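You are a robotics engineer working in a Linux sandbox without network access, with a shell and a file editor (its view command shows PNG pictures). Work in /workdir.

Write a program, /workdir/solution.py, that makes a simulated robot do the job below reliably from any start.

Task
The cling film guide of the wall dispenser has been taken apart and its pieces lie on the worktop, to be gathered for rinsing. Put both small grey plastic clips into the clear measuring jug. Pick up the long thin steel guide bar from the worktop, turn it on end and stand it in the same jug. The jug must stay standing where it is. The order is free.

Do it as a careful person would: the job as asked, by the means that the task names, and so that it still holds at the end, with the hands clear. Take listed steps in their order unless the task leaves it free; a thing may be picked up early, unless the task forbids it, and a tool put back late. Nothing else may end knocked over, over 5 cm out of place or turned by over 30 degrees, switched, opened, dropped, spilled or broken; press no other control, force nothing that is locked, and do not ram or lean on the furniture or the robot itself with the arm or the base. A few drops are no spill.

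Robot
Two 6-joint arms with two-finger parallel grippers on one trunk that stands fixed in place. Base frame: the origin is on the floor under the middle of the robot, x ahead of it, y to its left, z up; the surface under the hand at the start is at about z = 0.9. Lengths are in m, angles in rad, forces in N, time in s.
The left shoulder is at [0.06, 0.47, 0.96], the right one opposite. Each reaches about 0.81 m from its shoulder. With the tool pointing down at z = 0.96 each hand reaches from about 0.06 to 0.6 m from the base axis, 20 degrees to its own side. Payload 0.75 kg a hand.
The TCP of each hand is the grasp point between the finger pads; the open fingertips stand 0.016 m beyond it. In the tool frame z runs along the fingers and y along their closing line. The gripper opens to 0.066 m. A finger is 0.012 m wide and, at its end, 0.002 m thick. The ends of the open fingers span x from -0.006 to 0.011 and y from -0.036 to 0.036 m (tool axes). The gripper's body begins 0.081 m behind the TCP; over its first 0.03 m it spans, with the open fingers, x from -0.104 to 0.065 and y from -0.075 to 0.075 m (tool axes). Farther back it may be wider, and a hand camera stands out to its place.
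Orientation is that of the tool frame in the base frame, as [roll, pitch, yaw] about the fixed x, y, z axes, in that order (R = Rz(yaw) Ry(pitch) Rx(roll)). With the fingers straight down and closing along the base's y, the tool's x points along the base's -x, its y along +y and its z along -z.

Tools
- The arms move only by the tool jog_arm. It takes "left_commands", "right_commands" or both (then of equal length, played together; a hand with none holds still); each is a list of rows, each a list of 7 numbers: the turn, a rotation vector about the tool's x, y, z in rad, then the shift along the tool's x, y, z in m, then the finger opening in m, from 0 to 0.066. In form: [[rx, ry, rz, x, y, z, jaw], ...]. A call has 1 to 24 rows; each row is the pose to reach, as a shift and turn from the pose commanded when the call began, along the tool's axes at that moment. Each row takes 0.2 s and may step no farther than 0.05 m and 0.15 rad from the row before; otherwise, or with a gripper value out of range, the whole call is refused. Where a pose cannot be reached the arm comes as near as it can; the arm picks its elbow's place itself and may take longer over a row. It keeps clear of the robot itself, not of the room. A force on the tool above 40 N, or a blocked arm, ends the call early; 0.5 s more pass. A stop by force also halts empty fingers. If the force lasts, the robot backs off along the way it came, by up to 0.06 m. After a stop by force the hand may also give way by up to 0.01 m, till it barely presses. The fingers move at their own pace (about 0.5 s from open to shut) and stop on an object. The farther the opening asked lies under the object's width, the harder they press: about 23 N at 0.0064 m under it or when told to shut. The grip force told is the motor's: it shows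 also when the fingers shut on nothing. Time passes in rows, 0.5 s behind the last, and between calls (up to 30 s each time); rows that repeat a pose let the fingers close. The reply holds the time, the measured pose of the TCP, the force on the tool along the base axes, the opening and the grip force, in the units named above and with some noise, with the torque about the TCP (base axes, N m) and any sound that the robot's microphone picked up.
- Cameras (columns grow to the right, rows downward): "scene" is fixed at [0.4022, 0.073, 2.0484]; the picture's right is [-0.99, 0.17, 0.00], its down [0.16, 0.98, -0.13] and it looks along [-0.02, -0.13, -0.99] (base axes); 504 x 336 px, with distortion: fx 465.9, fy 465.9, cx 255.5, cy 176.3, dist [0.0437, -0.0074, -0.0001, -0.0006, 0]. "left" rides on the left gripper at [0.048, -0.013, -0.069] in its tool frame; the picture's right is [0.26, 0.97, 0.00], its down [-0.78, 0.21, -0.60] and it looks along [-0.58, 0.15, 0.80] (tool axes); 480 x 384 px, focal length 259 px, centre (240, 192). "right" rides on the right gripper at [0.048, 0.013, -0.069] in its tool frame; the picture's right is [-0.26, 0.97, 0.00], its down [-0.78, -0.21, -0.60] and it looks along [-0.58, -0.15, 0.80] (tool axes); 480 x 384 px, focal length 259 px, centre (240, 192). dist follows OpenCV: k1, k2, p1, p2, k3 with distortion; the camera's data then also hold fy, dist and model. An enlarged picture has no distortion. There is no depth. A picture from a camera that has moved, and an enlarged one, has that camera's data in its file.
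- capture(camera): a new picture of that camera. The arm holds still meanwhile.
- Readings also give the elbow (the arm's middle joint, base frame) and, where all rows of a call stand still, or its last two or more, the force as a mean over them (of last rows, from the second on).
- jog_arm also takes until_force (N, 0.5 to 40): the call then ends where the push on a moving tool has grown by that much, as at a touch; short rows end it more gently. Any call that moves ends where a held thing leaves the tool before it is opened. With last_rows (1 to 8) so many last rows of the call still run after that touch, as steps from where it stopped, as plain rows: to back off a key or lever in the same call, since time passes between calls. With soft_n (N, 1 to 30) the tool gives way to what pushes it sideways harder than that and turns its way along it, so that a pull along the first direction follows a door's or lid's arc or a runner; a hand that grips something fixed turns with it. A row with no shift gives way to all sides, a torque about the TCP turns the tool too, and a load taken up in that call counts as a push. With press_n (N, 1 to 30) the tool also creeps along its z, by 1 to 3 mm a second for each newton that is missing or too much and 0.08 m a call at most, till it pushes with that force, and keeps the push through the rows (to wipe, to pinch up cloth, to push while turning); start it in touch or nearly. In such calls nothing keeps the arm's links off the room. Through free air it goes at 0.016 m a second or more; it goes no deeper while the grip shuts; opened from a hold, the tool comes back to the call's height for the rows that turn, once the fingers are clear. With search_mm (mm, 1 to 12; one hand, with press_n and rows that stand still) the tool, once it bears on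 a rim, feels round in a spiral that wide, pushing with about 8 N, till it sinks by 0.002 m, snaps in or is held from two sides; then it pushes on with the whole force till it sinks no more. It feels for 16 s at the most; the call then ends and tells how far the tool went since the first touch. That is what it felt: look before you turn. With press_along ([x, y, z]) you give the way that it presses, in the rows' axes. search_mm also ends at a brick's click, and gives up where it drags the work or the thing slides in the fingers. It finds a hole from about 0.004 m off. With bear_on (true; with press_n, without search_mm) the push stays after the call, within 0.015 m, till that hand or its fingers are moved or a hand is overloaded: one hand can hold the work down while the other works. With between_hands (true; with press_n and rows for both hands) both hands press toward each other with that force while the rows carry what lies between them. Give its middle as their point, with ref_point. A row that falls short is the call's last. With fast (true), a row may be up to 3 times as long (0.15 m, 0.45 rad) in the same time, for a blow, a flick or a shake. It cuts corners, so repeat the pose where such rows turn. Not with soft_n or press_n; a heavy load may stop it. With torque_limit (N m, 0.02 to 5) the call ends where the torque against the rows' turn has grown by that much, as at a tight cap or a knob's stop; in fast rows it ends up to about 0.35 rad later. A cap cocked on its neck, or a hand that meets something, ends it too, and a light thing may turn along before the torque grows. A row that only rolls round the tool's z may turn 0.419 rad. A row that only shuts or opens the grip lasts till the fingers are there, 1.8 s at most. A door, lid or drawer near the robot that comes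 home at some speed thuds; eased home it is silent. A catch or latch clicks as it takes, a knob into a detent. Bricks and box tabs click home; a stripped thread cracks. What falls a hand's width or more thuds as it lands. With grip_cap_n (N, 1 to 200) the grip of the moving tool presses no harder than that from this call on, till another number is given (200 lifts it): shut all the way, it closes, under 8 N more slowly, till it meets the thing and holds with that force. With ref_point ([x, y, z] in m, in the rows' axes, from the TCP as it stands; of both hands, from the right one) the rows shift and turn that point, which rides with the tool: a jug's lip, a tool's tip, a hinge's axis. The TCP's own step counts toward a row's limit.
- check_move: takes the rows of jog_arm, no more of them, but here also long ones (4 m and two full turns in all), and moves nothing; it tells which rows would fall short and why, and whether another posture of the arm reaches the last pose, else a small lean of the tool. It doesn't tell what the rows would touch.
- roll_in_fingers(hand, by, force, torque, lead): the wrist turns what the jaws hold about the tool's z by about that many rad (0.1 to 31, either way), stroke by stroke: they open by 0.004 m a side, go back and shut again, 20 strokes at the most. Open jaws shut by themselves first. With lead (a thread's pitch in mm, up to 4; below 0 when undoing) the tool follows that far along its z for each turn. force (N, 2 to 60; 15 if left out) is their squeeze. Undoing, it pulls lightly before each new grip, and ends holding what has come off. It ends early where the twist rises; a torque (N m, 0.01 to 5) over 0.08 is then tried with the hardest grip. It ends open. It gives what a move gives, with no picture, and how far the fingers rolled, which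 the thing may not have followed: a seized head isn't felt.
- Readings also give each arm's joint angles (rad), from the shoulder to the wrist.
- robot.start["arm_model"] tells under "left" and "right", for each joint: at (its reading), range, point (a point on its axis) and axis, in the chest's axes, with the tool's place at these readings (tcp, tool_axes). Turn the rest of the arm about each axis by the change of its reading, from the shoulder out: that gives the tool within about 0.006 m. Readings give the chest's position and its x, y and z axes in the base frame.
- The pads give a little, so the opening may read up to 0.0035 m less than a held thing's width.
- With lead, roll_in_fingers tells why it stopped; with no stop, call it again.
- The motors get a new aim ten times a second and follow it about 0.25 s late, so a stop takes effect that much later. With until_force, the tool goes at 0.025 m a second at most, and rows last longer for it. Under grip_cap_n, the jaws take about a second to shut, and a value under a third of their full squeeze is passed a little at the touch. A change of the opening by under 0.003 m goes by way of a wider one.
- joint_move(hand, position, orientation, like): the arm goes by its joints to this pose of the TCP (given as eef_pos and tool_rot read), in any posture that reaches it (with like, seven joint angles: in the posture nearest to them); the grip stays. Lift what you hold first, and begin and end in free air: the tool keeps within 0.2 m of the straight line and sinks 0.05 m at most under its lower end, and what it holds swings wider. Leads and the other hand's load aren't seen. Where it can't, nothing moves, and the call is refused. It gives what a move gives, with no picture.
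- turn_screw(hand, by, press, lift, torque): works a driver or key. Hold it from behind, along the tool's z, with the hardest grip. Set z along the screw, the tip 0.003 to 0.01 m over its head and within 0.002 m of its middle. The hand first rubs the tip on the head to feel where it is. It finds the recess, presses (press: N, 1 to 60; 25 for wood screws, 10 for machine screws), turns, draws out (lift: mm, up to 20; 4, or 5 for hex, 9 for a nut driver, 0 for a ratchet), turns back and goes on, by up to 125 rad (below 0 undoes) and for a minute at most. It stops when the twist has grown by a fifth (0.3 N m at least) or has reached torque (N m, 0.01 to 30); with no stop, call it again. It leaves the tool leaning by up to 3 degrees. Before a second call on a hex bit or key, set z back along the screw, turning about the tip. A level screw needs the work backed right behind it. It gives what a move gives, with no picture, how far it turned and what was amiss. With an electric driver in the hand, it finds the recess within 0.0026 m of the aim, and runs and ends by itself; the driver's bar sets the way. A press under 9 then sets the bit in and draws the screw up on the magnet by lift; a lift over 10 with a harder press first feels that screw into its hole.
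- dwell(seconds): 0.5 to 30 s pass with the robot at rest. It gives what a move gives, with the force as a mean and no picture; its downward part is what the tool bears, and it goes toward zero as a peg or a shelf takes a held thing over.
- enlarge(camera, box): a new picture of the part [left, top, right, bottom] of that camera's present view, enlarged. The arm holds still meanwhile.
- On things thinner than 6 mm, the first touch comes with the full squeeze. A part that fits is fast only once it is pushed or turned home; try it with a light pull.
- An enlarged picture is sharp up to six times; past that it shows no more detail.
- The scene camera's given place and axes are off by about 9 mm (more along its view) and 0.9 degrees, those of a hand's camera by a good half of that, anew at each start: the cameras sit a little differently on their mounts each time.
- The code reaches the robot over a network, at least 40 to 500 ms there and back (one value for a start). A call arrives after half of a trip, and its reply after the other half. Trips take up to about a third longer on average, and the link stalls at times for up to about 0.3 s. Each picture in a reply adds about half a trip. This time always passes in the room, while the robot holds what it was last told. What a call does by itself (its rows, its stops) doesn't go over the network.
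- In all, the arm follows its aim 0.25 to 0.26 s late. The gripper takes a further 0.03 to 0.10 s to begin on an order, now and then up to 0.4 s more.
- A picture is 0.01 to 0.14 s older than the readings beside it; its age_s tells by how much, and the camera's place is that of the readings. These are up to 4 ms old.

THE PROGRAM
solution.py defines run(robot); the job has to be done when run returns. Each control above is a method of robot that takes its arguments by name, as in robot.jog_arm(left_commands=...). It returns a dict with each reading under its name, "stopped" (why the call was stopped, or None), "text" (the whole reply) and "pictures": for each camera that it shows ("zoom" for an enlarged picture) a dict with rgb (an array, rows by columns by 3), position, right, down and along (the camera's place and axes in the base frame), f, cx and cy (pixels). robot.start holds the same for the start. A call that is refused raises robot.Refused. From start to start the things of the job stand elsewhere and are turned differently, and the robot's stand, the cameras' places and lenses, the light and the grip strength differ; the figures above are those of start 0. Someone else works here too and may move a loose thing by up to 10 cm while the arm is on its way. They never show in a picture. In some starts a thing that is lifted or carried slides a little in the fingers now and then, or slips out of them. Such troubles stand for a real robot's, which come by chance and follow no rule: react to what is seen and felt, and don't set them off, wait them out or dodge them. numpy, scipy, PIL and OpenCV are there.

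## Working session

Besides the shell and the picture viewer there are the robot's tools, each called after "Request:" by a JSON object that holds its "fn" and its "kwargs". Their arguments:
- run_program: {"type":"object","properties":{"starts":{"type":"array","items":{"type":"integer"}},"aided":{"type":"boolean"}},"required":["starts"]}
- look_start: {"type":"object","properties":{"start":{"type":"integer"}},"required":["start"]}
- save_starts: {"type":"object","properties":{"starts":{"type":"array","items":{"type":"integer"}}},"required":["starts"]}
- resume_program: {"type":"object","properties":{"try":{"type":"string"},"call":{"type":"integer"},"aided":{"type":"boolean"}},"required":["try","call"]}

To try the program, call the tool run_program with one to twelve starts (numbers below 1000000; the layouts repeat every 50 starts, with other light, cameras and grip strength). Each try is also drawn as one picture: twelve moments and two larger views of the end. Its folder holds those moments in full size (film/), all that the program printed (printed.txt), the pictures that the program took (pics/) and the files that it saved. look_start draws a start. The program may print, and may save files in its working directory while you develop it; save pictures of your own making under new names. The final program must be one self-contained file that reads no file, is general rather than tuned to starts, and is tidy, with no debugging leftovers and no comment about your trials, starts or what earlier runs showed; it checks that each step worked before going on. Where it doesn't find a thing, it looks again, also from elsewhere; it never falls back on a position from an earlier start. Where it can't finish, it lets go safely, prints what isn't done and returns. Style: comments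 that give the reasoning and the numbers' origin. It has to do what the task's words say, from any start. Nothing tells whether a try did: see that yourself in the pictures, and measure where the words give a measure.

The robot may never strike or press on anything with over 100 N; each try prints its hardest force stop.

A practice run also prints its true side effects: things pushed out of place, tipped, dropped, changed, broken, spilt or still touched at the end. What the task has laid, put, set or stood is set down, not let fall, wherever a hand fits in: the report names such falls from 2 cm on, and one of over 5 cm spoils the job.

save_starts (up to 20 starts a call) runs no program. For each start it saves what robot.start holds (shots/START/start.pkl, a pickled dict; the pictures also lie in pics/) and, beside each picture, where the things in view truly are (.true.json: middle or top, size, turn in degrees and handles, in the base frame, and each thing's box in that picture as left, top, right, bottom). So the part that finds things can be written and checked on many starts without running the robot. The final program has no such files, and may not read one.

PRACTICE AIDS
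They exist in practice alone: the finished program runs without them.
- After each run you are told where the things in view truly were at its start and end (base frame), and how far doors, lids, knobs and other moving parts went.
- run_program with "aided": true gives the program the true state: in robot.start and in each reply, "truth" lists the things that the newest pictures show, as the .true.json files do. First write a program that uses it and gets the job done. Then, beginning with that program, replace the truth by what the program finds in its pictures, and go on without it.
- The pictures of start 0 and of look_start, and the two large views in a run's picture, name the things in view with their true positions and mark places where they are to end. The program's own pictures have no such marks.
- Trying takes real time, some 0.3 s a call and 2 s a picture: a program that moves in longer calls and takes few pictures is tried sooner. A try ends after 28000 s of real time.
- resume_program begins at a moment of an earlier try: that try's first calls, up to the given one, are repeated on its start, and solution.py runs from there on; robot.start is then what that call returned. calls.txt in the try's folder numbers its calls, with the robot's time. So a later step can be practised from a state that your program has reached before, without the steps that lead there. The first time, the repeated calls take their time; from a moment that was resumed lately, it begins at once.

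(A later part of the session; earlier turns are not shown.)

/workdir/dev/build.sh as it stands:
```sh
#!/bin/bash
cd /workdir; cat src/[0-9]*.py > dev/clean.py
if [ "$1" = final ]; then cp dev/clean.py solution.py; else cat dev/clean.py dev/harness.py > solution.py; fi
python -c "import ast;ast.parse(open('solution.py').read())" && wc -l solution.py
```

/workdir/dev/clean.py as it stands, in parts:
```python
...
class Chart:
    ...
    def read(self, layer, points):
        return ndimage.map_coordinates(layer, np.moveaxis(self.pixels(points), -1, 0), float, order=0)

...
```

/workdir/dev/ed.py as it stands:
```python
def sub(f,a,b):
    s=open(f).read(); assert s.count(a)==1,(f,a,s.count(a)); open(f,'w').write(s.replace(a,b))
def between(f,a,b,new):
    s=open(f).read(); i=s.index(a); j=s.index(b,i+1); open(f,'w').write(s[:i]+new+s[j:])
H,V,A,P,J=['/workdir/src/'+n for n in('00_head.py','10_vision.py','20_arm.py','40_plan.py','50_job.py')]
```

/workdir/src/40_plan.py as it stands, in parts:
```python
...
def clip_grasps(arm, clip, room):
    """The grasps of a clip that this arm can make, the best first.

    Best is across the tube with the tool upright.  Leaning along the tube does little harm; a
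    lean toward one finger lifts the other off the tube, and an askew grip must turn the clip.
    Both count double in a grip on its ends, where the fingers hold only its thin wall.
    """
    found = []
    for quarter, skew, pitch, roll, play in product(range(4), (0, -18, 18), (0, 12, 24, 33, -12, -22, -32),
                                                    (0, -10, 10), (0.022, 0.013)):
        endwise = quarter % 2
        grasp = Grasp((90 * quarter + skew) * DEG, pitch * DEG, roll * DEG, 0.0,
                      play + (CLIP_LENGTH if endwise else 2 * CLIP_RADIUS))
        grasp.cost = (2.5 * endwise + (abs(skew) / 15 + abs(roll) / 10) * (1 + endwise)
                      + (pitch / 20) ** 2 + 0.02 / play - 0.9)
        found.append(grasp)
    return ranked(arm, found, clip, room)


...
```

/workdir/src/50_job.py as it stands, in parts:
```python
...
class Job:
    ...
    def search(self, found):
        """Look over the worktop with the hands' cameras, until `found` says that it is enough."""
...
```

```bash
cd /workdir && cat src/50_job.py
```

```text
# ---------------------------------------------------------------- the job

class Job:
    """Looks, picks the next step, does it, and looks again."""

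    ROUNDS = 20                             # three steps are needed; the rest is for setbacks
    TRIES = 6                               # for a thing at one place

    def __init__(self, robot):
        self.robot, self.overhead, self.room = robot, Overhead(robot), Room()
        self.arms = [Arm(robot, "left"), Arm(robot, "right")]
        self.clips, self.bar = [], None     # what lies on the worktop
        self.jug_in_view = False            # of the scene camera
        self.in_jug = 0                     # clips seen in the jug
        self.dropped_in = 0                 # clips let go there
        self.before_bar = None              # the last chart in which the bar still lay
        self.bar_lifted = False
        self.foot_missed = False            # the held bar's foot has once not been found
        self.bar_in_jug = False             # seen standing there
        self.tried = []                     # (place, arm, grasp) of every failed try, and this one
        self.searches = 0
        self.disputed = None                # a clip, and how far from its place a hand saw it
        self.aligned = False                # the scene camera has been checked against a hand

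    def work(self):
        for _ in range(self.ROUNDS):
            try:
                self.survey()
                if not self.step():
                    return
            except (Setback, self.robot.Refused) as trouble:
                print("setback:", trouble)
                self.recover()
        self.survey()

    def undone(self):
        """What is left of the job, by the newest survey."""
        left = [] if self.room.jug else ["the jug was not found"]
        if self.in_jug < 2:
            left.append("%d of the 2 clips seen in the jug" % self.in_jug)
        return left + ([] if self.bar_in_jug else ["the bar is not seen standing in the jug"])

    # ---- looking

    def survey(self):
        """Find everything anew, with both arms out of the way."""
        for arm in self.arms:
            self.go_home(arm)
        room, chart = self.room, self.overhead.chart()
        if self.disputed is not None:
            chart = self.settle_dispute(chart)
        room.eye, room.clutter, room.jug = chart.eye, chart.clutter(), chart.jug()
        self.clips, self.bar, self.bar_in_jug = chart.clips(), chart.bar(), False
        self.jug_in_view = room.jug is not None
        if room.jug is None:
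            self.search(lambda: room.jug is not None)
        if room.jug is not None:
            # From above, the standing bar passes for a lying one, but for its ends and its place.
            lies = self.bar and sum(chart.bar_ends(self.bar)) == 2 and self.bar.gap(room.jug.foot) > JUG_FOOT / 2
            if lies:
                room.front = min(room.front, self.bar.middle[0])
            if lies or not self.bar_lifted:
                room.standing = None
            else:
                seen = chart.leaning_bar(room.jug, self.before_bar)
                self.bar_in_jug, room.standing = seen is not None, seen or room.standing
            if room.standing is None:
                self.before_bar, self.in_jug = chart, chart.clips_in(room.jug)
            else:                           # the bar may hide a clip, or make one look like two
                self.bar, self.in_jug = None, max(self.in_jug, min(chart.clips_in(room.jug), self.dropped_in))
        self.take_stock()

    def align(self, seen, known, close):
        """Correct the scene camera by a clip that a hand sees, from afar or from `close` by.

        Its 0.009 m and 0.9 degrees put everything some 0.02 m off, which is all the room that the
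        fingers have in the jug.  Three quarters of a difference are put down to it, the rest to
        the arm.  A larger one may as well mean that the clip was moved: a new survey will tell.
        """
        off = level(seen.middle - known.middle)
        if self.aligned or known is self.bar or self.room.standing is not None:
            return
        if np.linalg.norm(off) > (0.022 if close else 0.04):
            self.disputed = known, off
            self.tried.pop()                # the grasp is not at fault
            raise Setback("the hand and the scene camera disagree about a clip's place")
        if close:
            self.overhead.shift += 0.75 * off
            self.room.jug.foot += 0.75 * off
            self.aligned = True

    def settle_dispute(self, chart):
        """If the clip still lies where it did, the difference was the camera's error."""
        (known, off), self.disputed = self.disputed, None
        if all(np.linalg.norm(clip.middle - known.middle) > 0.008 for clip in chart.clips()):
            return chart
        self.overhead.shift += 0.75 * off
        return self.overhead.chart()

    def take_stock(self):
        room = self.room
        if room.jug is not None:
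            self.clips = [clip for clip in self.clips
                          if np.linalg.norm(level(clip.middle - room.jug.foot)) > JUG_FOOT]
        room.lying = self.clips + ([self.bar] if self.bar else [])

    def search(self, found):
        """Look over the worktop with the hands' cameras, until `found` says that it is enough."""
        self.searches += 1
        for arm in self.arms:
            for ahead, lean in ((0.2, 0), (0.36, 10), (0.46, 28)):
                if found():
                    break
                place = np.array([ahead, 0.45 * arm.shoulder[1], RIM + 0.11])
                goal = arm.solve((place, frame(turn(1, -lean * DEG) @ -UP, -heading(0))))
                if goal is None:
                    continue
                arm.swing(route(arm, goal, self.room))
                chart = arm.chart(*AREA)
                self.room.jug = self.room.jug or chart.jug()
                self.bar = self.bar or (None if self.room.standing else chart.bar())
                # From this far off, the hand's camera errs by up to 0.04 m.
                self.clips += [clip for clip in chart.clips() if all(
                    np.linalg.norm(clip.middle - known.middle) > 0.04 for known in self.clips)]
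                self.take_stock()
            self.go_home(arm)

    def sight(self, arm, thing, within):
        """The thing as the hand's camera now sees it; it must be about where it was."""
        near = thing.middle + thing.axis * arm.grasp.offset
        chart = arm.chart(near - 0.14, near + 0.14)
        if thing.length == BAR_LENGTH:
            seen = chart.bar_near(thing, near)
        else:
            seen = self.which_clip(chart.clips(), thing)
        if seen is None or np.linalg.norm(seen.middle + thing.axis * arm.grasp.offset - near) > within:
            raise Setback("the %s hand does not find the thing where it lay" % arm.name)
        # On end, a clip has no direction; seen far aslant, its outline tells it only to 20 degrees.
        if thing.length == CLIP_LENGTH and (max(seen.axis[2], thing.axis[2]) > 0.5
                                            or chart.slant(seen.middle) > 50 * DEG):
            return Rod(seen.middle, thing.axis, seen.length, seen.radius)
        if abs(seen.axis @ thing.axis) < np.cos(30 * DEG):
            raise Setback("the thing under the %s hand has been turned" % arm.name)
        return Rod(seen.middle, seen.axis * np.sign(seen.axis @ thing.axis), seen.length, seen.radius)

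    def which_clip(self, seen, clip):
        """The nearest of the seen clips; of two that lie close together, the one whose neighbour fits."""
        others = [other for other in self.clips if other is not clip] if clip in self.clips else []

        def misfit(candidate):
            off = candidate.middle - clip.middle
            return np.linalg.norm(off) + 2 * sum(
                min([0.025] + [np.linalg.norm(other.middle + off - each.middle) for each in seen]) for other in others)

        return min(seen, key=misfit, default=None)

    def jug_moved(self, also=()):
        """Look at the jug again, and note its new place if it has one.  Also returns the chart."""
        jug = self.room.jug
        ring = jug.foot + circle(JUG_RING, 0.0)
        chart = self.overhead.chart(np.vstack([ring, *also]))
        seen = chart.jug()
        if seen is None:
            if self.jug_in_view and chart.read(chart.open, ring).mean() > 0.6:  # else it is hidden
                raise Setback("the jug is no longer where it stood")
            return False, chart
        if np.linalg.norm(seen.foot - jug.foot) < 0.006:
            return False, chart
        self.room.jug = seen
        return True, chart

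    # ---- choosing

    def step(self):
        """Do the next thing; False if there is nothing more that can be done."""
        if self.room.jug is None:
            return False
        if min(self.in_jug, self.dropped_in) < 2:
            if self.in_jug < 2 and not self.wanted_clips() and self.searches < 2:
                self.search(self.wanted_clips)
            if self.fetch_clip():
                return True
        if self.room.standing is None:
            if self.bar is None:
                self.search(lambda: self.bar is not None)
            return self.bar is not None and len(self.tries(self.bar)) < self.TRIES and self.fetch_bar()
        return False

    def tries(self, thing):
        return [(arm, grasp) for place, arm, grasp in self.tried if np.linalg.norm(place - thing.middle) < 0.015]

    def reluctance(self, thing, arm, grasp):
        """Extra cost for what has been tried on a thing at this place before: try another way."""
        return sum(1 + (a is arm) * (3 + 2 * (abs(np.sin(g.yaw - grasp.yaw)) < 0.5)) for a, g in self.tries(thing))

    def wanted_clips(self):
        """The clips worth a try, the surest first; one that has failed twice may be no clip at all."""
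        hopeful = [clip for clip in self.clips if len(self.tries(clip)) < self.TRIES]
        return sorted(hopeful, key=lambda clip: len(self.tries(clip)) // 2)

    def fetch_clip(self):
        """Bring a clip to the jug, or to the other arm if that gets much lower into the jug."""
        def ways(clip):
            for arm, cost in releases.items():
                for grasp in clip_grasps(arm, clip, self.room):
                    yield grasp.cost + cost - min(releases.values()), arm, grasp

        plans = {arm: clip_release(arm, self.room) for arm in self.arms}
        releases = {arm: cost_of(plan) for arm, plan in plans.items() if plan}
        clips, lacking = self.wanted_clips(), 2 - min(self.in_jug, self.dropped_in)
        return any(self.fetch(some, clip_grasps, ways, self.put_in_jug, 4)
                   for some in (clips[:lacking], clips[lacking:]) if releases)

    def fetch_bar(self):
        """Stand the bar in the jug; if no grasp does that well, first lay it where one does."""
        def ways(bar):
            for arm in self.arms:
                for grasp in bar_grasps(arm, bar, self.room)[:12]:
                    pose = grasp.pose(bar)
                    plan = bar_stand(arm, upright(bar.in_tool(pose)), self.room, arm.solve(pose))
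                    if plan:
                        yield grasp.cost + plan[0], arm, grasp

        return self.fetch([self.bar], bar_grasps, ways, self.stand_in_jug, 9)

    def fetch(self, things, grasps_of, ways, finish, detour):
        """Take one of the things and `finish` with it, or lay it down nearer to the jug's arm.

        `ways` lists the cost, arm and grasp of each way straight to the jug; `detour` is the cost
        of handling a thing twice.  Returns False if there is no way at all.
        """
        def onward(laid):
            return min(map(cost_of, ways(laid)), default=np.inf)

        room, best = self.room, (np.inf, None)
        for thing in things:
            for cost, arm, grasp in ways(thing):
                best = min(best, (cost + self.reluctance(thing, arm, grasp), thing, arm, grasp, None), key=cost_of)
        toward = min((arm.shoulder for arm in self.arms), key=lambda place: np.linalg.norm(place - room.jug.foot))
        for thing, arm in product(things, self.arms):
            # Seeking a place takes long, so only grasps that may still pay are given one.
            grasps = [grasp for grasp in grasps_of(arm, thing, room) if grasp.cost + detour + 0.5 < best[0]]
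            cost, grasp, place = relay(arm, grasps, thing, room, toward, onward)
            if place is not None:
                cost += detour + self.reluctance(thing, arm, grasp)
                best = min(best, (cost, thing, arm, grasp, place), key=cost_of)
        if best[0] == np.inf:
            return False
        _, thing, arm, grasp, place = best
        self.take(arm, grasp, thing)
        if place is None:
            finish(arm)
        else:
            self.lay_down(arm, place)
        self.tried.pop()
        return True

    # ---- handling

    def take(self, arm, grasp, thing):
        """Pick a thing up.  It is looked at from afar, from close by and with the fingers down,
        since it may be moved at any time, and the arm's own errors change on the way."""
        self.tried.append((thing.middle, arm, grasp))
        arm.grasp, arm.jaw, known = grasp, JAW_OPEN, thing  # wide open, the fingers hide least
        arm.swing(route(arm, arm.solve(grasp.way_in(thing)[0]), self.room))
        # Once aligned, the cameras differ by under 0.05 m: what lies farther off has been moved.
        thing = self.sight(arm, thing, 0.05 if self.aligned and len(self.tries(known)) < 2 else 0.085)
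        self.align(thing, known, False)
        arm.jaw = grasp.jaw
        for _ in range(4):
            way = grasp.way_in(thing)
            if arm.solve_all(way, 0.004) is None:
                raise Setback("the thing lies just out of the %s arm's reach" % arm.name)
            arm.settle(way[1])
            thing = self.sight(arm, thing, 0.03)
            self.align(thing, known, True)
            if not self.lined_up(arm, thing, 0.5):
                continue
            arm.touch_down(grasp.pose(thing)[0][2] - 0.015)
            thing = self.sight(arm, thing, 0.03)
            if self.lined_up(arm, thing, 0.7):
                break
            arm.line(shifted(arm.pose, 0.02 * UP))
        else:
            raise Setback("the %s hand could not line up with the thing" % arm.name)
        if thing.length == BAR_LENGTH:
            self.check_bar_ends(known)
        arm.line(shifted(arm.pose, 0.0015 * UP))            # the tips are not to scrape
        arm.grip(0.0)
        if arm.width < 0.005:
            raise Setback("the %s hand closed on nothing" % arm.name)
        arm.load = thing.in_tool(grasp.pose(thing))
        self.room.lying.remove(known)
        self.room.front = min(self.room.front, thing.middle[0])
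        self.bar_lifted |= known is self.bar
        arm.settle(grasp.way_in(thing)[0], 0.01, 0.5)

    @staticmethod
    def lined_up(arm, thing, part):
        """Whether the thing is between the pads, using at most this part of the room that it has."""
        goal, (place, axes) = arm.grasp.pose(thing), arm.pose
        off = level(goal[0] - place) @ axes
        wide, long = 2 * thing.radius, min(thing.length, 0.07)
        if abs(np.sin(arm.grasp.yaw)) > 0.5:
            wide, long = long, wide
        askew = (8 if thing.length == BAR_LENGTH else 12) * DEG
        return (abs(off[1]) < part * (arm.jaw - wide) / 2 and np.hypot(off[0], off[2]) < part * long / 2
                and np.linalg.norm(turn_between(axes, goal[1])) < askew)

    def check_bar_ends(self, bar):
        """The hand's camera can't tell if the bar was pushed along its own line; the scene camera can."""
        if not all(self.overhead.chart(np.array(bar.ends())).bar_ends(bar)) and len(self.tries(bar)) < 2:
            raise Setback("the bar has been moved")

    def lay_down(self, arm, place):
        way = arm.grasp.way_in(place)
        arm.swing(route(arm, arm.solve(way[0]), self.room), 0.8)
        arm.settle(shifted(way[2], 0.018 * UP), 0.004, 0.6)
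        if not arm.touch_down(way[2][0][2] - 0.02):
            raise Setback("the %s hand did not feel the worktop" % arm.name)
        arm.load = None
        arm.grip(arm.grasp.jaw)
        arm.settle(way[0], 0.01, 0.6)

    def put_in_jug(self, arm):
        """Let the clip go in the jug's mouth, as low as the fingers get."""
        self.jug_moved()
        for _ in range(3):
            plan = clip_release(arm, self.room)
            if plan is None:
                break
            _, over, release = plan
            arm.swing(route(arm, arm.solve(over), self.room))
            arm.settle(over, 0.004)
            if self.jug_moved()[0]:
                continue
            arm.settle(release, 0.003, 0.4)
            if self.jug_moved()[0]:
                arm.line(over, 0.6)
                continue
            arm.load = None
            arm.grip(arm.width + 0.012)
            self.dropped_in += 1
            arm.settle(over, 0.008, 0.6)
            return
        raise Setback("the %s hand can't bring the clip to the jug" % arm.name)

    def stand_in_jug(self, arm):
        """Turn the bar on end over the jug, lower it until it bears on the floor, and let go."""
        room, arm.load = self.room, upright(arm.load)
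        self.jug_moved()
        for _ in range(3):
            plan = bar_stand(arm, arm.load, room, arm.joints)
            if plan is None:
                break
            _, stance = plan
            way = self.aim_bar(arm, stance)
            if way is None:
                continue
            arm.settle(way[0], 0.004, 0.6)
            if self.jug_moved()[0]:
                continue
            arm.line(way[1], 0.6)
            arm.settle(way[2], 0.004, 0.5)
            arm.settle(shifted(way[3], 0.025 * UP), 0.004, 0.4)
            # The bar's foot may be some 0.02 m higher than reckoned, or come to rest on a clip.
            if not arm.touch_down(way[3][0][2] - 0.035):
                raise Setback("the bar did not meet the jug's floor")
            room.standing, arm.load = bar_in(room.jug, stance[0]), None
            arm.grip(0.018)                 # it first slides to its rest between the fingers
            arm.grip(0.045)
            arm.line(backed_off(arm, arm.pose), 0.3)
            return
        raise Setback("the %s hand can't bring the bar to the jug" % arm.name)

    def aim_bar(self, arm, stance):
        """Show the bar's foot to the scene camera; returns the way down, or None if the jug moved.

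        A few degrees of error in the wrist, or a slip in the fingers, put the foot centimetres
        off.  So it is looked at, with the same camera that saw the jug, and the bar in the hand is
        from then on reckoned as it was seen.  If the foot is not found, the bar is laid down and
        taken afresh; the second time it goes in by the arm's readings alone.
        """
        room, failed, seen = self.room, [], False
        for _ in range(4):
            pose = showing_pose(arm, bar_way(room.jug, arm.load, *stance)[0], room, self.before_bar, failed)
            if arm.solve(pose) is None:
                return None
            if np.linalg.norm(turn_between(arm.pose[1], pose[1])) > 20 * DEG:
                arm.swing(route(arm, arm.solve(pose), room), 0.8)
            arm.settle(pose, 0.006, 0.6)
            bar = arm.load.carried(arm.pose)
            moved, chart = self.jug_moved([bar.ends()[0] + circle(0.08, 0.0)])
            if moved:
                return None
            foot = chart.held_foot(bar, room.jug, self.before_bar)
            if foot is None:
                failed.append(pose)
                continue
            # Two thirds of the error are put down to a turn about the grip, one to a shift.
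            off, seen = foot - bar.ends()[0], True
            axis = unit(placed(PAD, arm.pose) + off / 3 - foot)
            arm.load = Rod(foot + axis * BAR_LENGTH / 2, axis, BAR_LENGTH, BAR_RADIUS).in_tool(arm.pose)
            if np.linalg.norm(off) < 0.012:
                break
        if not seen and not self.foot_missed:
            self.foot_missed = True
            raise Setback("the bar's foot is not where it should be")
        way = bar_way(room.jug, arm.load, *stance)
        return None if arm.solve_all(way, 0.004) is None else way

    def go_home(self, arm):
        if not arm.at_home:
            arm.swing(route(arm, arm.home, self.room))
        if arm.jaw != JAW_OPEN:
            arm.grip(JAW_OPEN)

    def recover(self):
        """After a setback: lay down what a hand holds, back out and take the arms out of the way."""
        for arm in self.arms:
            for move in (self.back_out, self.unload, self.go_home):
                try:
                    move(arm)
                except (Setback, self.robot.Refused) as trouble:
                    print("setback:", trouble)

    def back_out(self, arm):
        if arm.at_home:
            return
        if arm.load is None:
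            if arm.jaw < 0.025:
                arm.grip(0.03)
            if arm.pose[0][2] < CLUTTER or self.room.gap(placed(hand_points(arm.jaw), arm.pose)) < 0.03 \
                    or arm.grasp and arm.grasp.offset:
                arm.line(backed_off(arm, arm.pose), 0.4)
            return
        points = arm.load.carried(arm.pose).points()
        over_jug = np.linalg.norm((points - self.room.jug.foot)[:, :2], axis=1).min() < JUG_RIM
        rise = (RIM + 0.04 if over_jug else CLUTTER + 0.02) - points[:, 2].min()
        if rise > 0:
            arm.line(shifted(arm.pose, rise * UP), 0.5)

    def unload(self, arm):
        if arm.load is not None:
            places = free_places(arm.load, self.room, self.room.front, UP * TOP)    # between the arms first
            place = next(reachable(arm, arm.grasp, arm.load, self.room, places), None)
            if place is None:
                raise Setback("no free place for what the %s hand holds" % arm.name)
            self.lay_down(arm, place)


def run(robot):
    job = Job(robot)
    try:
        job.work()
    except (Setback, robot.Refused) as trouble:
        print("setback:", trouble)
        job.recover()
    left = job.undone()
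    print("not done: " + "; ".join(left) if left else "done: both clips and the bar are in the jug")
```

```bash
cd /workdir && cat src/10_vision.py
```

```text
# ---------------------------------------------------------------- seeing

def blur(picture, sigma):
    return cv2.GaussianBlur(picture.astype(np.float32), (0, 0), sigma)


def disc(radius):
    return cv2.getStructuringElement(cv2.MORPH_ELLIPSE, (2 * radius + 1, 2 * radius + 1))


def grown(mask, radius):
    return cv2.dilate(mask.astype(np.uint8), disc(radius)) > 0


def thick(mask, radius):
    """The parts of a mask that a disc of this radius fits in."""
    return cv2.morphologyEx(mask.astype(np.uint8), cv2.MORPH_OPEN, disc(radius)) > 0


def large(mask, area):
    """The connected parts of a mask that have at least this many pixels."""
    parts, _ = ndimage.label(mask)
    return mask & (np.bincount(parts.ravel())[parts] >= area)


def shrunk(picture, times):
    return cv2.resize(picture.astype(np.float32), None, fx=1 / times, fy=1 / times,
                      interpolation=cv2.INTER_AREA)


def spread(colours, known, sigma):
    """A smooth field through the known pixels, carried on over the others."""
    total = cv2.resize(blur(shrunk(np.dstack([colours * known[..., None], known]), 4), sigma / 4),
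                       known.shape[::-1])
    return total[..., :3] / (total[..., 3:] + 1e-6)


def ringed(layer, radius):
    """How much higher the layer is on a thin ring round each pixel than on both sides of it."""
    off = np.abs(np.hypot(*np.mgrid[-50:51, -50:51]) - radius / MM)
    on, beside = np.exp(-off ** 2 / 2), np.exp(-(off - 4.5) ** 2 / 2)
    return cv2.filter2D(np.float32(layer), -1, on / on.sum() - beside / beside.sum())


def cast(points, eye, height):
    """Where the rays from the eye through the points meet a level plane."""
    return eye + (points - eye) * (height - eye[2]) / (points[..., 2:] - eye[2])


def circle(radius, height, count=24):
    return np.array([heading(a) * radius + UP * height for a in np.arange(count) * 2 * np.pi / count])


class View:
    """A picture without distortion, and the camera that took it."""

    def __init__(self, picture):
        # As logarithms, brightness and colour cast are mere offsets; the 6 calms the grain in black.
        self.light = np.log(picture["rgb"].astype(np.float32) + 6)
        self.eye = np.array(picture["position"], float)
        self.axes = np.column_stack([picture["right"], picture["down"], picture["along"]])
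        self.lens = np.array([[picture["f"], 0, picture["cx"] - 0.5],
                              [0, picture["f"], picture["cy"] - 0.5], [0, 0, 1]])

    def pixels(self, points):
        seen = (points - self.eye) @ self.axes @ self.lens.T
        return seen[..., :2] / seen[..., 2:]

    def flat(self, corner, shape):
        """The picture laid on the level plane through `corner`, and which part of that it covers."""
        warp = self.lens @ self.axes.T @ np.column_stack([[0, MM, 0], [MM, 0, 0], corner - self.eye])
        how = dict(M=warp, dsize=shape[::-1], flags=cv2.INTER_LINEAR | cv2.WARP_INVERSE_MAP)
        ahead = warp[2, 0] * np.arange(shape[1]) + warp[2, 1] * np.arange(shape[0])[:, None] + warp[2, 2] > 0
        seen = cv2.warpPerspective(np.ones(self.light.shape[:2], np.float32), **how) > 0.5
        return cv2.warpPerspective(self.light, borderMode=cv2.BORDER_REPLICATE, **how), seen & ahead

    def fingertip(self, expected, way, radius):
        """The pixel of a black finger that lies farthest along `way` near the expected one.

        Returns None where the black runs on to the edge of the search, as before a dark ground.
        """
        grey = self.light.mean(axis=2)
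        rows, columns = np.nonzero(large(thick(grey < np.percentile(grey, 80) - 0.7, 1), 3000))
        off = np.column_stack([columns, rows]) - expected
        off = off[np.linalg.norm(off, axis=1) < radius]
        if len(off) == 0:
            return None
        ahead = off @ unit(way)
        tip = off[ahead > ahead.max() - 1].mean(axis=0)
        return expected + tip + unit(way) if np.linalg.norm(tip) < 0.85 * radius else None


class Chart:
    """Views from one place, laid flat at the height of lying things, a pixel to the millimetre.

    Rows run along x and columns along y.  Each pixel is told as its difference from the bare
    worktop there: `shade` in brightness, `blue` and `green` in tint (0.1 is a tenth).
    """

    def __init__(self, views, low, high):
        self.corner, self.eye = np.array([low[0], low[1], LYING]), views[0].eye
        shape = tuple(4 * int(round((high[i] - low[i]) / MM / 4)) for i in (0, 1))
        whole, self.seen = views[0].flat(self.corner, shape)
        light = whole.copy()
        for view in views[1:]:              # enlarged parts: each has an exposure of its own
            part, seen = view.flat(self.corner, shape)
            light[seen] = (part + spread(whole - part, seen & self.seen, 40))[seen]
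        if not self.seen.any():
            raise Setback("the camera does not see the worktop")

        # The worktop is the commonest bright colour; then it is followed into light and shadow.
        smooth, colours = blur(light, 1.5), light[self.seen][::7]
        grey = colours.mean(axis=1)
        worktop = np.median(colours[grey >= np.percentile(grey, 85) - 0.5], axis=0)
        for shade, tint, sigma in ((0.45, 0.13, 40), (0.12, 0.05, 30)):
            off = smooth - worktop
            bare = self.seen & (np.abs(off.mean(axis=2)) < shade) & (np.ptp(off, axis=2) < tint)
            worktop = worktop + spread(light - worktop, bare, sigma)
        self.shade = blur((light - worktop).mean(axis=2), 0.7)
        red, green, blue = cv2.split(blur(light - worktop, 1.0))
        self.blue, self.green = blue - (red + green) / 2, green - (red + blue) / 2
        # The robot is black, under half as bright as the worktop; nothing shows behind it.  The
        # inside of an upturned clip is as dark, but even two of them cover under 1000 pixels.
        self.black = large(thick(self.shade < -0.75, 2), 1000)
        self.open = self.seen & ~grown(self.black | ~self.seen, 3)

    def spot(self, pixels):
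        return self.corner + np.insert(np.asarray(pixels, float) * MM, 2, 0, axis=-1)

    def pixels(self, points):
        return (cast(points, self.eye, LYING) - self.corner)[..., :2] / MM

    def read(self, layer, points):
        return ndimage.map_coordinates(layer, np.moveaxis(self.pixels(points), -1, 0), float, order=0)

    def slant(self, point):
        """The angle from the vertical at which a point is seen."""
        return np.arccos(unit(self.eye - point)[2])

    def covered(self, points):
        """Mask of what a convex thing with these points hides."""
        mask = np.zeros(self.seen.shape, np.uint8)
        cv2.fillConvexPoly(mask, cv2.convexHull(self.pixels(points)[:, ::-1].round().astype(np.int32)), 1)
        return mask > 0

    # ---- clips

    def clip_mask(self):
        """The clips' grey plastic is 0.1 bluer than the worktop, the blue crockery far more so."""
        crockery = grown(thick((self.blue > 0.22) & ~self.black, 1), 6)
        return thick(self.seen & (self.blue > 0.045) & ~self.black & ~crockery, 2)

    def clips(self):
        """The clips in view, the surest first."""
        parts, _ = ndimage.label(self.clip_mask())
        found = []
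        for index, box in enumerate(ndimage.find_objects(parts), 1):
            box = tuple(slice(max(0, side.start - 12), side.stop + 12) for side in box)
            part, blue = parts[box] == index, self.blue[box]
            around = grown(part, 10) & ~grown(part, 4) & self.open[box] & (parts[box] == 0)
            # A clip covers 500 pixels when it lies, 200 on end; a bluish shadow has no clear edge.
            if not 150 < part.sum() < 1600 or around.sum() < 50:
                continue
            ground = np.median(blue[around])
            if np.median(blue[part]) < ground + 0.05 or np.percentile(blue[part], 95) > ground + 0.17:
                continue
            if np.percentile(self.shade[box][part], 25) > 0:    # a glint; grey is darker than the worktop
                continue
            points = self.spot(np.argwhere(part) + [box[0].start, box[1].start])
            fits = [self.fit_clip(points)]
            if fits[0][1] > 0.002 and part.sum() > 700:     # two that touch
                rel = points - points.mean(axis=0)
                side = rel @ np.linalg.svd(rel, full_matrices=False)[2][0] > 0
                fits = [self.fit_clip(points[half]) for half in (side, ~side)]
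            found += fits
        # A whole clip fits its outline to 0.0015 m; where the view goes into its mouth, to 0.003 at
        # 45 degrees aslant and 0.0045 at 60.  One that is partly hidden fits worse.
        return [clip for clip, misfit in sorted(found, key=lambda fit: fit[1])
                if misfit < np.interp(self.slant(clip.middle) / DEG, (37, 40, 60), (0.0028, 0.004, 0.006))]

    def fit_clip(self, points):
        """The clip, lying or on end, whose outline reaches as far as these points; and the misfit."""
        ways, middle = circle(1.0, 0.0), points.mean(axis=0)
        on_end = np.vstack([circle(CLIP_RADIUS, end * CLIP_LENGTH / 2) for end in (-1, 1)])
        lying = np.maximum(on_end[:, ::-1], [-1, -1, TOP - LYING])
        shapes = [(heading(yaw), lying @ turn(2, yaw).T) for yaw in np.arange(0, 180, 3) * DEG]
        shapes.append((UP, on_end + UP * (TOP + CLIP_LENGTH / 2 - LYING)))
        reach, fits = (points @ ways.T).max(axis=0), []
        for axis, shape in shapes:
            miss = reach - (cast(middle + shape, self.eye, LYING) @ ways.T).max(axis=0)
            shift = 2 * miss @ ways / len(ways)
            rest = miss - ways @ shift
            fits.append((Rod(middle + shift, axis, CLIP_LENGTH, CLIP_RADIUS),
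                         rest.std() + 0.3 * abs(rest.mean()) + 0.0005 * axis[2]))
        return min(fits, key=lambda fit: fit[1])

    def clips_in(self, jug):
        """How many clips are in the jug; a patch well over one clip's area is two that touch.

        One on end may show only as a thin blue ring: that scores 0.03, the jug's floor 0.013.
        """
        mask = self.clip_mask() & grown(self.covered(jug.foot + circle(JUG_FOOT, 0.0)), 30)
        parts, count = ndimage.label(mask)
        patches = [self.spot(np.argwhere(parts == index + 1)) for index in range(count)]
        areas = np.array([len(patch) for patch in patches if JUG_FOOT + 0.002 > np.linalg.norm(
            level(cast(patch.mean(axis=0), self.eye, TOP + 0.012) - jug.foot))])
        floor = self.covered(jug.foot + circle(JUG_FOOT, CLIP_LENGTH)) & ~grown(large(mask, 80), 7)
        rings = ringed(self.blue * ~grown(large(mask, 80), 3), CLIP_RADIUS - 0.0007)
        on_end = ndimage.label(grown(floor & (rings > 0.02), 4))[1]
        return min(2, int((areas >= 80).sum() + (areas > 700).sum() + on_end))

    # ---- jug

    def jug(self):
        """The jug, by the thin dark ring round its floor, or None.

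        The ring is 0.2 darker than its sides, the worktop's speckles far less; a whole ring
        scores 0.1, and nothing else over 0.035.  Round fruit has an edge as well, but is coloured.
        The camera's errors of height and lens change its size by up to 3 per cent.
        """
        line = np.minimum(cv2.morphologyEx(self.shade, cv2.MORPH_BLACKHAT, disc(3)), 0.15) * self.open
        plain = cv2.blur(np.float32(np.hypot(self.blue, self.green) > 0.25), (61, 61)) < 0.2
        score = np.max([ringed(line, JUG_RING * size) for size in np.linspace(0.95, 1.05, 6)], axis=0) * plain
        best = np.unravel_index(score.argmax(), score.shape)
        shown = self.read(self.open, self.spot(best) + circle(JUG_RING, 0.0)).mean()
        if score[best] < max(0.035, 0.05 * shown):
            return None
        foot = level(cast(self.spot(best), self.eye, TOP + JUG_FLOOR / 2)) + TOP * UP
        return Jug(foot, self.handles(foot))

    def behind_jug(self, foot):
        return self.covered(foot + np.vstack([circle(JUG_FOOT, 0.0), circle(JUG_RIM, JUG_HEIGHT)]))

    def handles(self, foot):
        """The directions in which the handle may point: its clear plastic is 0.012 greener than
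        what lies beside it.  Where it would be hidden, the picture speaks neither for nor against.
        """
        plain = self.open & ~grown(self.behind_jug(foot), 4) & (np.abs(self.green) < 0.03)
        line = np.vstack([np.linspace(a, b, 12) for a, b in zip(HANDLE, HANDLE[1:])])
        angles = np.arange(0, 360, 6) * DEG
        points = np.array([[foot + line @ turn(2, angle + side * DEG).T for side in (0, -20, 20)]
                           for angle in angles])
        shown, green = self.read(plain, points) > 0.99, self.read(blur(self.green, 2), points)
        beside = (green * shown)[:, 1:].sum(axis=1) / np.maximum(1, shown[:, 1:].sum(axis=1))
        votes = (np.clip(green[:, 0] - beside, 0, 0.01) - 0.004) * shown[:, 0]
        score = votes.sum(axis=1)
        return angles[score > score.max() - 0.025]

    # ---- bar

    def streaks(self):
        """The direction of the streaks at each pixel, as a complex number at twice their angle.

        Steel mirrors the room as streaks along its length.  With the angle doubled, both sides
        of a streak add up, while the worktop's speckles cancel.
        """
        slope = (cv2.Sobel(self.shade, -1, 0, 1) + 1j * cv2.Sobel(self.shade, -1, 1, 0)) / 8
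        size = np.abs(slope) + 1e-9
        return -np.minimum(size / 0.05, 1) * (slope / size) ** 2 * self.open

    def band(self, yaws, length, ends, step, allowed):
        """The best place for a streaky band as wide as the bar: its score, middle and yaw.

        Streaks beside the band (the foil roll, the drawers' handles) count against it, and with
        `ends` also those that run on past it (the worktop's edge).  `step` is the search's grid
        in pixels, `allowed` a mask for the middle.
        """
        streaks = self.streaks()
        cosine, sine = shrunk(streaks.real, step), shrunk(streaks.imag, step)
        half = int((length / 2 + 0.045) / MM / step)
        x, y = np.mgrid[-half:half + 1, -half:half + 1] * MM * step
        allowed = shrunk(allowed, step) > 0.5
        best = -1.0, None, None
        for yaw in yaws:
            along, across = np.abs(x * np.cos(yaw) + y * np.sin(yaw)), np.abs(y * np.cos(yaw) - x * np.sin(yaw))
            strip = np.clip((0.011 - across) / 0.006, 0, 1)
            inside, past = strip * (along < length / 2), strip * (np.abs(along - length / 2 - 0.022) < 0.02)
            beside = (np.abs(across - 0.023) < 0.007) & (along < length / 2)
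            kernel = (inside - ends * past) / inside.sum() - 1.5 * beside / beside.sum()
            score = cv2.filter2D(cosine * np.cos(2 * yaw) + sine * np.sin(2 * yaw), -1, kernel,
                                 borderType=cv2.BORDER_CONSTANT) * allowed
            at = np.unravel_index(score.argmax(), score.shape)
            if score[at] > best[0]:
                best = score[at], self.spot((np.array(at) + 0.5) * step - 0.5), yaw
        return best

    def bar(self):
        """The bar, if it lies in view and within the arms' reach; then it scores 0.4 or more.

        A stretch of the worktop's edge may come near that, but has no two ends of its own.
        """
        allowed, found = np.zeros(self.seen.shape, bool), []
        allowed[:int((0.75 - self.corner[0]) / MM)] = True
        while len(found) < 3 and not (found and sum(self.bar_ends(found[-1])) == 2):
            score, middle, yaw = self.band(np.arange(0, 180, 1.5) * DEG, BAR_LENGTH, 2.0, 2, allowed)
            if score < 0.3:
                break
            found.append(bar_at(middle, yaw))
            allowed &= ~grown(self.covered(found[-1].points()), 20)
        return max(found, key=lambda bar: sum(self.bar_ends(bar)), default=None)

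    def bar_ends(self, bar):
        """For each end of a lying bar that is in view, whether the streaks do stop there.

        At a true end they drop by 0.45 or more; 0.03 m off it, by 0.15 at most.
        """
        along = (self.streaks() * np.exp(-2j * bearing(bar.axis))).real
        patch = np.array([bar.axis * a + np.cross(UP, bar.axis) * b for a, b in
                          product(np.arange(-10, 11) * MM, np.arange(-8, 9) * MM)])
        stops = []
        for way in (-bar.axis, bar.axis):
            inside, past = (bar.middle + way * (BAR_LENGTH / 2 + out) + patch for out in (-0.016, 0.016))
            if self.read(self.open, np.vstack([inside, past])).mean() > 0.9:
                stops.append(self.read(along, inside).mean() - max(0, self.read(along, past).mean()) > 0.25)
        return stops

    def bar_near(self, bar, point):
        """The bar as a hand sees it: a stretch near `point` tells its side and yaw, or None."""
        x, y = np.ogrid[:self.seen.shape[0], :self.seen.shape[1]]
        row, column = self.pixels(point)
        yaws = bearing(bar.axis) + np.arange(-18, 19) * DEG
        score, middle, yaw = self.band(yaws, 0.14, 0.0, 1, np.hypot(x - row, y - column) < 55)
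        if score < 0.25:
            return None
        axis = heading(yaw)
        return bar_at(middle + axis * ((point - middle) @ axis + (bar.middle - point) @ bar.axis), yaw)

    def changed(self, earlier, near):
        """How surely (0 to 1) each pixel near a point shows a thing that the earlier chart lacks.

        Upright, the bar mirrors the worktop and hardly stands out.  But the worktop's speckles
        cancel between two pictures, down to the camera's grain, except where it hides them: there
        three times as much is left, and more.  Only fine detail counts, as shadows are soft.
        """
        both = self.open & earlier.open
        step = self.shade - earlier.shade
        fine = blur(np.abs(step - blur(step, 2.5)), 1.7) + 1e-4
        grain = np.percentile(fine[self.covered(near + circle(0.08, 0.0))], 30)
        return np.where(both, np.clip(np.log2(fine / grain / 1.8), 0, 1), 0.5)

    def bare(self, jug):
        """Distance of each pixel from anything but bare worktop."""
        busy = ~self.open | (np.abs(blur(self.shade, 1.5)) > 0.15) | self.covered(jug.foot + circle(JUG_FOOT, 0.0))
        return ndimage.distance_transform_edt(~busy) * MM

    def held_foot(self, bar, jug, earlier):
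        """Where the foot of the held bar is, taking its height as expected; None if unseen.

        It is sought as the round end of a band of changed pixels that comes from the hand.  Only
        bare worktop has a vote: where there is contrast, the arm's shadow makes changes too.
        """
        foot = bar.ends()[0]
        at = self.pixels(foot)
        radius = BAR_RADIUS / MM * (self.eye[2] - LYING) / (self.eye[2] - foot[2])
        toward = self.pixels(bar.middle) - at
        bare = earlier.bare(jug)
        vote = (2 * self.changed(earlier, foot) - 1) * (bare > 0.004)
        grid = np.moveaxis(np.mgrid[-50:51, -50:51], 0, -1).astype(float)
        x, y = np.ogrid[:vote.shape[0], :vote.shape[1]]
        off = np.hypot(x - at[0], y - at[1])
        best = 0.0, None
        for angle in bearing(toward) + np.linspace(-1, 1, 13) * np.arctan2(50, np.linalg.norm(toward)):
            way = heading(angle)[:2]
            out = off_segment(grid, np.zeros(2), 40 * way) - radius - 2
            inside, around = out < 0, (out > 3) & (out < 12) & (grid @ way < 20)
            score = cv2.filter2D(vote.astype(np.float32), -1, inside / inside.sum() - around / around.sum())
            score = (score / 2 - 0.1 * (off / 70) ** 2) * (off < 80)
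            if score.max() > best[0]:
                best = score.max(), np.unravel_index(score.argmax(), score.shape)
        if best[0] < 0.6 or bare[best[1]] < 0.016:          # the bar may run on unseen from there
            return None
        return cast(self.spot(best[1]), self.eye, foot[2])

    def leaning_bar(self, jug, earlier):
        """The bar if it stands in the jug, its foot at one wall and its side on the rim opposite."""
        changed, best = blur(self.changed(earlier, jug.foot), 2), (0.0, None)
        for azimuth, lean, aside in product(np.arange(0, 360, 3) * DEG, (27, 32, 37), (-0.012, 0, 0.012)):
            bar = bar_in(jug, azimuth, lean * DEG, aside)
            points = bar.points()[4:]       # the foot is dimmed by the jug
            shown = self.read(self.open, points)
            spacing = np.linalg.norm(np.diff(self.pixels(points), axis=0), axis=1).mean() * MM
            score = ((self.read(changed, points) - 0.6) * shown).sum() * spacing
            if score > best[0]:
                best = score, bar
        # Even leaning toward the camera, it shows over 0.08 m; that scores 0.03.
        return best[1] if best[0] > 0.02 else None

    # ---- everything else

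    def clutter(self):
        """A function for the distance of points from the crockery and food, which are coloured."""
        coloured = large(self.open & (np.hypot(self.blue, self.green) > 0.25), 200)
        away = ndimage.distance_transform_edt(~coloured) * MM

        def gap(points):
            at = self.pixels(points * [1, 1, 0] + (CLUTTER - 0.02) * UP).astype(int)
            rows, columns = np.clip(at, 0, np.array(away.shape) - 1).T
            return np.hypot(away[rows, columns], np.maximum(0, points[:, 2] - CLUTTER))
        return gap


class Overhead:
    """The scene camera.  Enlarged three times, it has about a pixel to the millimetre."""

    def __init__(self, robot):
        self.robot = robot
        self.size = np.array(robot.start["pictures"]["scene"]["rgb"].shape[1::-1])
        self.shift = np.zeros(3)            # brings what it sees to where the hands find it

    def view(self, low, high):
        box = [int(round(v)) for v in (*low, *high)]
        view = View(self.robot.enlarge(camera="scene", box=box)["pictures"]["zoom"])
        view.eye += self.shift
        return view

    def chart(self, points=None):
        """The worktop: the whole picture, and those ninths of it enlarged that hold the points."""
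        if points is None:
            points = np.array(list(product(*(np.linspace(a, b, 12)[1:-1] for a, b in zip(*AREA)), [TOP])))
        views = [self.view((0, 0), self.size)]
        at = np.clip(views[0].pixels(points), 0, self.size)
        for corner in product((0.0, 0.32, 0.64), repeat=2):
            low, high = self.size * corner, self.size * np.add(corner, 0.36)
            if np.all((at >= low) & (at <= high), axis=1).any():
                views.append(self.view(low, high))
        return Chart(views, *AREA)
```

```bash
cd /workdir && grep -h "TAKE" runs/0{14,15,16,17,18,19,20,21}_start*/notes.txt | head -5; grep -H "TAKE" runs/0{12,13,14,15,16,17,18,19,20,21}_start*/notes.txt | wc -l; cat dev/harness.py | head -120
```

```text
 10 TAKE clip right [451, -145] [180. -22.  10.] 0.0 0.038 cost 2.0
 50 TAKE clip right [319, 130] [198.  33. -10.] 0.0 0.038 cost 4.2
 69 TAKE clip right [267, 140] [180.  33.   0.] 0.0 0.038 cost 2.0
 81 TAKE clip right [266, 140] [180.  33.   0.] 0.0 0.038 cost 2.0
 93 TAKE clip right [266, 140] [ 90.  33. -10.] 0.0 0.052 cost 5.5
331


# ================= development harness =================
import pickle, traceback, time as _time
class Log:
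    def __init__(s,robot):
        s.r=robot; s.start=robot.start; s.Refused=robot.Refused; s.log=[('start',{},s.strip(robot.start),'')]; s.tag=''; s.truth=list(robot.start.get('truth') or [])
    def strip(s,r):
        d=dict(r); d['pictures']={c:{k:v for k,v in p.items() if k!='rgb'} for c,p in r.get('pictures',{}).items()}; return d
    def __getattr__(s,n):
        f=getattr(s.r,n)
        def g(**k):
            r=f(**k); s.log.append((n,k,s.strip(r),s.tag))
            if r.get('pictures') and (n=='capture' or k['box'][:2]==[0,0] and k['box'][2]>400): s.truth=r.get('truth') or []
            if r['stopped']: note('  STOP',r['stopped'])
            for l in r['text'].split('\n'):
                if 'heard' in l or 'out of reach' in l: note('  !',l[:100])
            return r
        return g
NOTES=[]; STATE=[]; LOG=None
def note(*a): NOTES.append('%3d '%len(LOG.log)+' '.join(str(x) for x in a))
def _mm(v): return np.round(1000*np.array(v)).astype(int).tolist()
def _parse(T):
    jug=bar=None; clips=[]
    for o in T:
        y=np.radians(o.get('yaw',0)); c=np.array(o['centre']); t=np.radians(o.get('tilt') or 0)
        if o['name']=='measuring jug': jug=Jug(c-0.0137*heading(y),[y])
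        if o['name']=='guide bar': bar=Rod(c,heading(y)*abs(np.cos(t))+UP*abs(np.sin(t)),BAR_LENGTH,BAR_RADIUS)
        if o['name']=='film clip': clips.append(clip_at(c+0.0038*heading(y-np.pi/2),y))
    return jug,bar,clips
def _wrap(cls,name,after=None,tag=True,before=None):
    f=getattr(cls,name)
    def g(self,*a,**k):
        old=LOG.tag; n0=len(LOG.log)
        if tag: LOG.tag=name
        if before: before(self,*a)
        try: r=f(self,*a,**k)
        except Setback as e:
            if tag: note(name,'SETBACK',e)
            if name=='sight': STATE.append(('sight',n0,len(LOG.log),dict(thing=vars(a[1]),offset=a[0].grasp.offset,mounts=list(a[0].mounts),pose=a[0].pose,seen=None)))
            raise
        finally: LOG.tag=old
        if after: after(self,r,n0,*a)
        return r
    setattr(cls,name,g)
def _survey(j,r,n0):
    tj,tb,tc=_parse(LOG.truth); R=j.room; STATE.append(('survey',n0,len(LOG.log),{}))
    note('SURVEY jug',R.jug and _mm(R.jug.foot)[:2],R.jug and tj and _mm(R.jug.foot-tj.foot)[:2],'bar',j.bar and _mm(j.bar.middle)[:2],j.bar and tb and _mm(j.bar.middle-tb.middle)[:2],'clips',[_mm(c.middle)[:2] for c in j.clips],'true',[_mm(c.middle) for c in tc],'shift',_mm(j.overhead.shift)[:2],'in',j.in_jug,'standing',R.standing is not None)
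def _sight(j,r,n0,arm,thing,w):
    STATE.append(('sight',n0,len(LOG.log),dict(thing=vars(thing),offset=arm.grasp.offset,mounts=list(arm.mounts),pose=arm.pose,seen=vars(r))))
    g=arm.grasp.pose(r); note('  sight shift',_mm(r.middle-thing.middle)[:2],'off(tool)',_mm(level(g[0]-arm.pose[0])@arm.pose[1])[:2],'h',_mm(arm.pose[0]-g[0])[2],'ang %.0f'%np.degrees(np.linalg.norm(turn_between(arm.pose[1],g[1]))))
def _foot(ch,r,n0,bar,*e):
    STATE.append(('foot',n0,len(LOG.log),dict(bar=vars(bar),foot=r))); tj,tb,_=_parse(LOG.truth); s=''
    if tb and tj:
        u=max((tb.axis,tb.axis*[-1,-1,1]),key=lambda u:u@bar.axis); tf=tb.middle-u*BAR_LENGTH/2; jf=JOB.room.jug.foot
        s='true off %s'%_mm(tf-tj.foot-(bar.ends()[0]-jf))
    note('  foot seen off',None if r is None else _mm(r-bar.ends()[0])[:2],s)
def _touch(arm,r,n0,lowest):
    note('  touch',r,'over lowest',_mm(arm.pose[0][2]-lowest))
    if arm.load is not None and arm.load.length>0.1 and LOG.start.get('truth'):
        LOG.enlarge(camera='scene',box=[0,0,504,336]); tj,tb,_=_parse(LOG.truth); bar=arm.load.carried(arm.pose)
        if tb and tj:
            u=max((tb.axis,tb.axis*[-1,-1,1]),key=lambda u:u@bar.axis); tf=tb.middle-u*BAR_LENGTH/2-tj.foot; sd=unit(level(u)); rim=tf+u*(0.145-tf[2])/u[2]
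            note('  AT FLOOR foot(side,lat,z)',_mm([tf@sd,tf@np.cross(UP,sd),tf[2]]),'rim r',_mm(np.linalg.norm(rim[:2])),'lean %.0f'%np.degrees(np.arccos(u[2])))
def _over(j,r,n0,*a):
    STATE.append(('jug',n0,len(LOG.log),dict(foot=j.room.jug.foot)))
    if r[0]: note('  JUG MOVED',_mm(j.room.jug.foot))
    if EXTRA and not a:
        for arm in j.arms:
            if arm.load is not None and np.linalg.norm(level(arm.pose[0]-j.room.jug.foot))<0.04:
                LOG.tag='handjug'; n0=len(LOG.log); LOG.capture(camera=arm.name); STATE.append(('handjug',n0,n0+1,dict(mounts=list(arm.mounts),pose=arm.pose,foot=j.room.jug.foot)))
EXTRA=False
_wrap(Job,'survey',_survey); _wrap(Job,'sight',_sight); _wrap(Chart,'held_foot',_foot,False); _wrap(Arm,'touch_down',_touch,False); _wrap(Job,'jug_moved',_over)
_wrap(Job,'take',lambda j,r,n,a,g,t:note('  width',a.width),before=lambda j,a,g,t:note('TAKE','bar' if t.length>0.1 else 'clip',a.name,_mm(t.middle)[:2],np.round(np.degrees([g.yaw,g.pitch,g.roll])),g.offset,round(g.jaw,3),'cost %.1f'%g.cost))
for _n in('lay_down','put_in_jug','stand_in_jug','search','recover'): _wrap(Job,_n,before=lambda j,*a,_n=_n:note(_n.upper()))
_wrap(Job,'check_bar_ends',lambda j,r,n0,b:STATE.append(('ends',n0,len(LOG.log),dict(bar=vars(b)))))
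_init=Job.__init__
def _newinit(self,robot):
    global JOB; JOB=self; _init(self,robot)
Job.__init__=_newinit
_run=run
def run(robot):
    global LOG
    LOG=Log(robot); del NOTES[:]; del STATE[:]
    try: _run(LOG)
    except Exception: note(traceback.format_exc()); raise
    finally:
        pickle.dump(LOG.log,open('log.pkl','wb')); pickle.dump(STATE,open('state.pkl','wb')); open('notes.txt','w').write('\n'.join(NOTES)+'\n')
```

```bash
cd /workdir && cat > dev/s1.py <<'E'
import glob,re,collections
tab=collections.defaultdict(lambda:[0,0,[]])
for f in sorted(glob.glob('runs/0[12]*_start*/notes.txt')):
    if int(f[5:8])<12: continue
    L=open(f).read().split('\n')
    idx=[i for i,l in enumerate(L) if 'TAKE' in l]+[len(L)]
    for a,b in zip(idx,idx[1:]):
        m=re.search(r'TAKE clip \w+ \[[^\]]*\] \[([^\]]*)\]',L[a])
        if not m: continue
        y,p,r=[float(v) for v in m.group(1).split()]
        seg='\n'.join(L[a:b]); w=re.search(r'width (\S+)',seg)
        lost='lost' in seg
        if not w and not lost: continue
        key=(round(y/90)%2, abs(r), abs(y-90*round(y/90))>5)
        tab[key][0]+=1; tab[key][1]+=lost
        if lost: tab[key][2].append((f[5:-10],y,p,r,w and w.group(1)))
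for k in sorted(tab): print('endwise,roll,skew',k,tab[k])
E
python dev/s1.py
```

```text
endwise,roll,skew (0, 0.0, False) [139, 1, [('017_start38', 180.0, 0.0, 0.0, '0.0153')]]
endwise,roll,skew (0, 0.0, True) [3, 0, []]
endwise,roll,skew (0, 10.0, False) [16, 1, [('016_start24', 180.0, 12.0, 10.0, '0.0148')]]
endwise,roll,skew (0, 10.0, True) [3, 0, []]
endwise,roll,skew (1, 0.0, False) [14, 0, []]
endwise,roll,skew (1, 0.0, True) [2, 0, []]
endwise,roll,skew (1, 10.0, True) [1, 1, [('021_start189', 288.0, -32.0, 10.0, '0.0315')]]
```

```bash
cd /workdir && cat > dev/e44.py <<'E'
exec(open('/workdir/dev/ed.py').read())
sub(P,"(abs(skew) / 15 + abs(roll) / 10) * (1 + endwise)","(abs(skew) / 15 + abs(roll) / 6) * (1 + endwise)")
E
python dev/e44.py && dev/build.sh
```

```text
1652 solution.py
```

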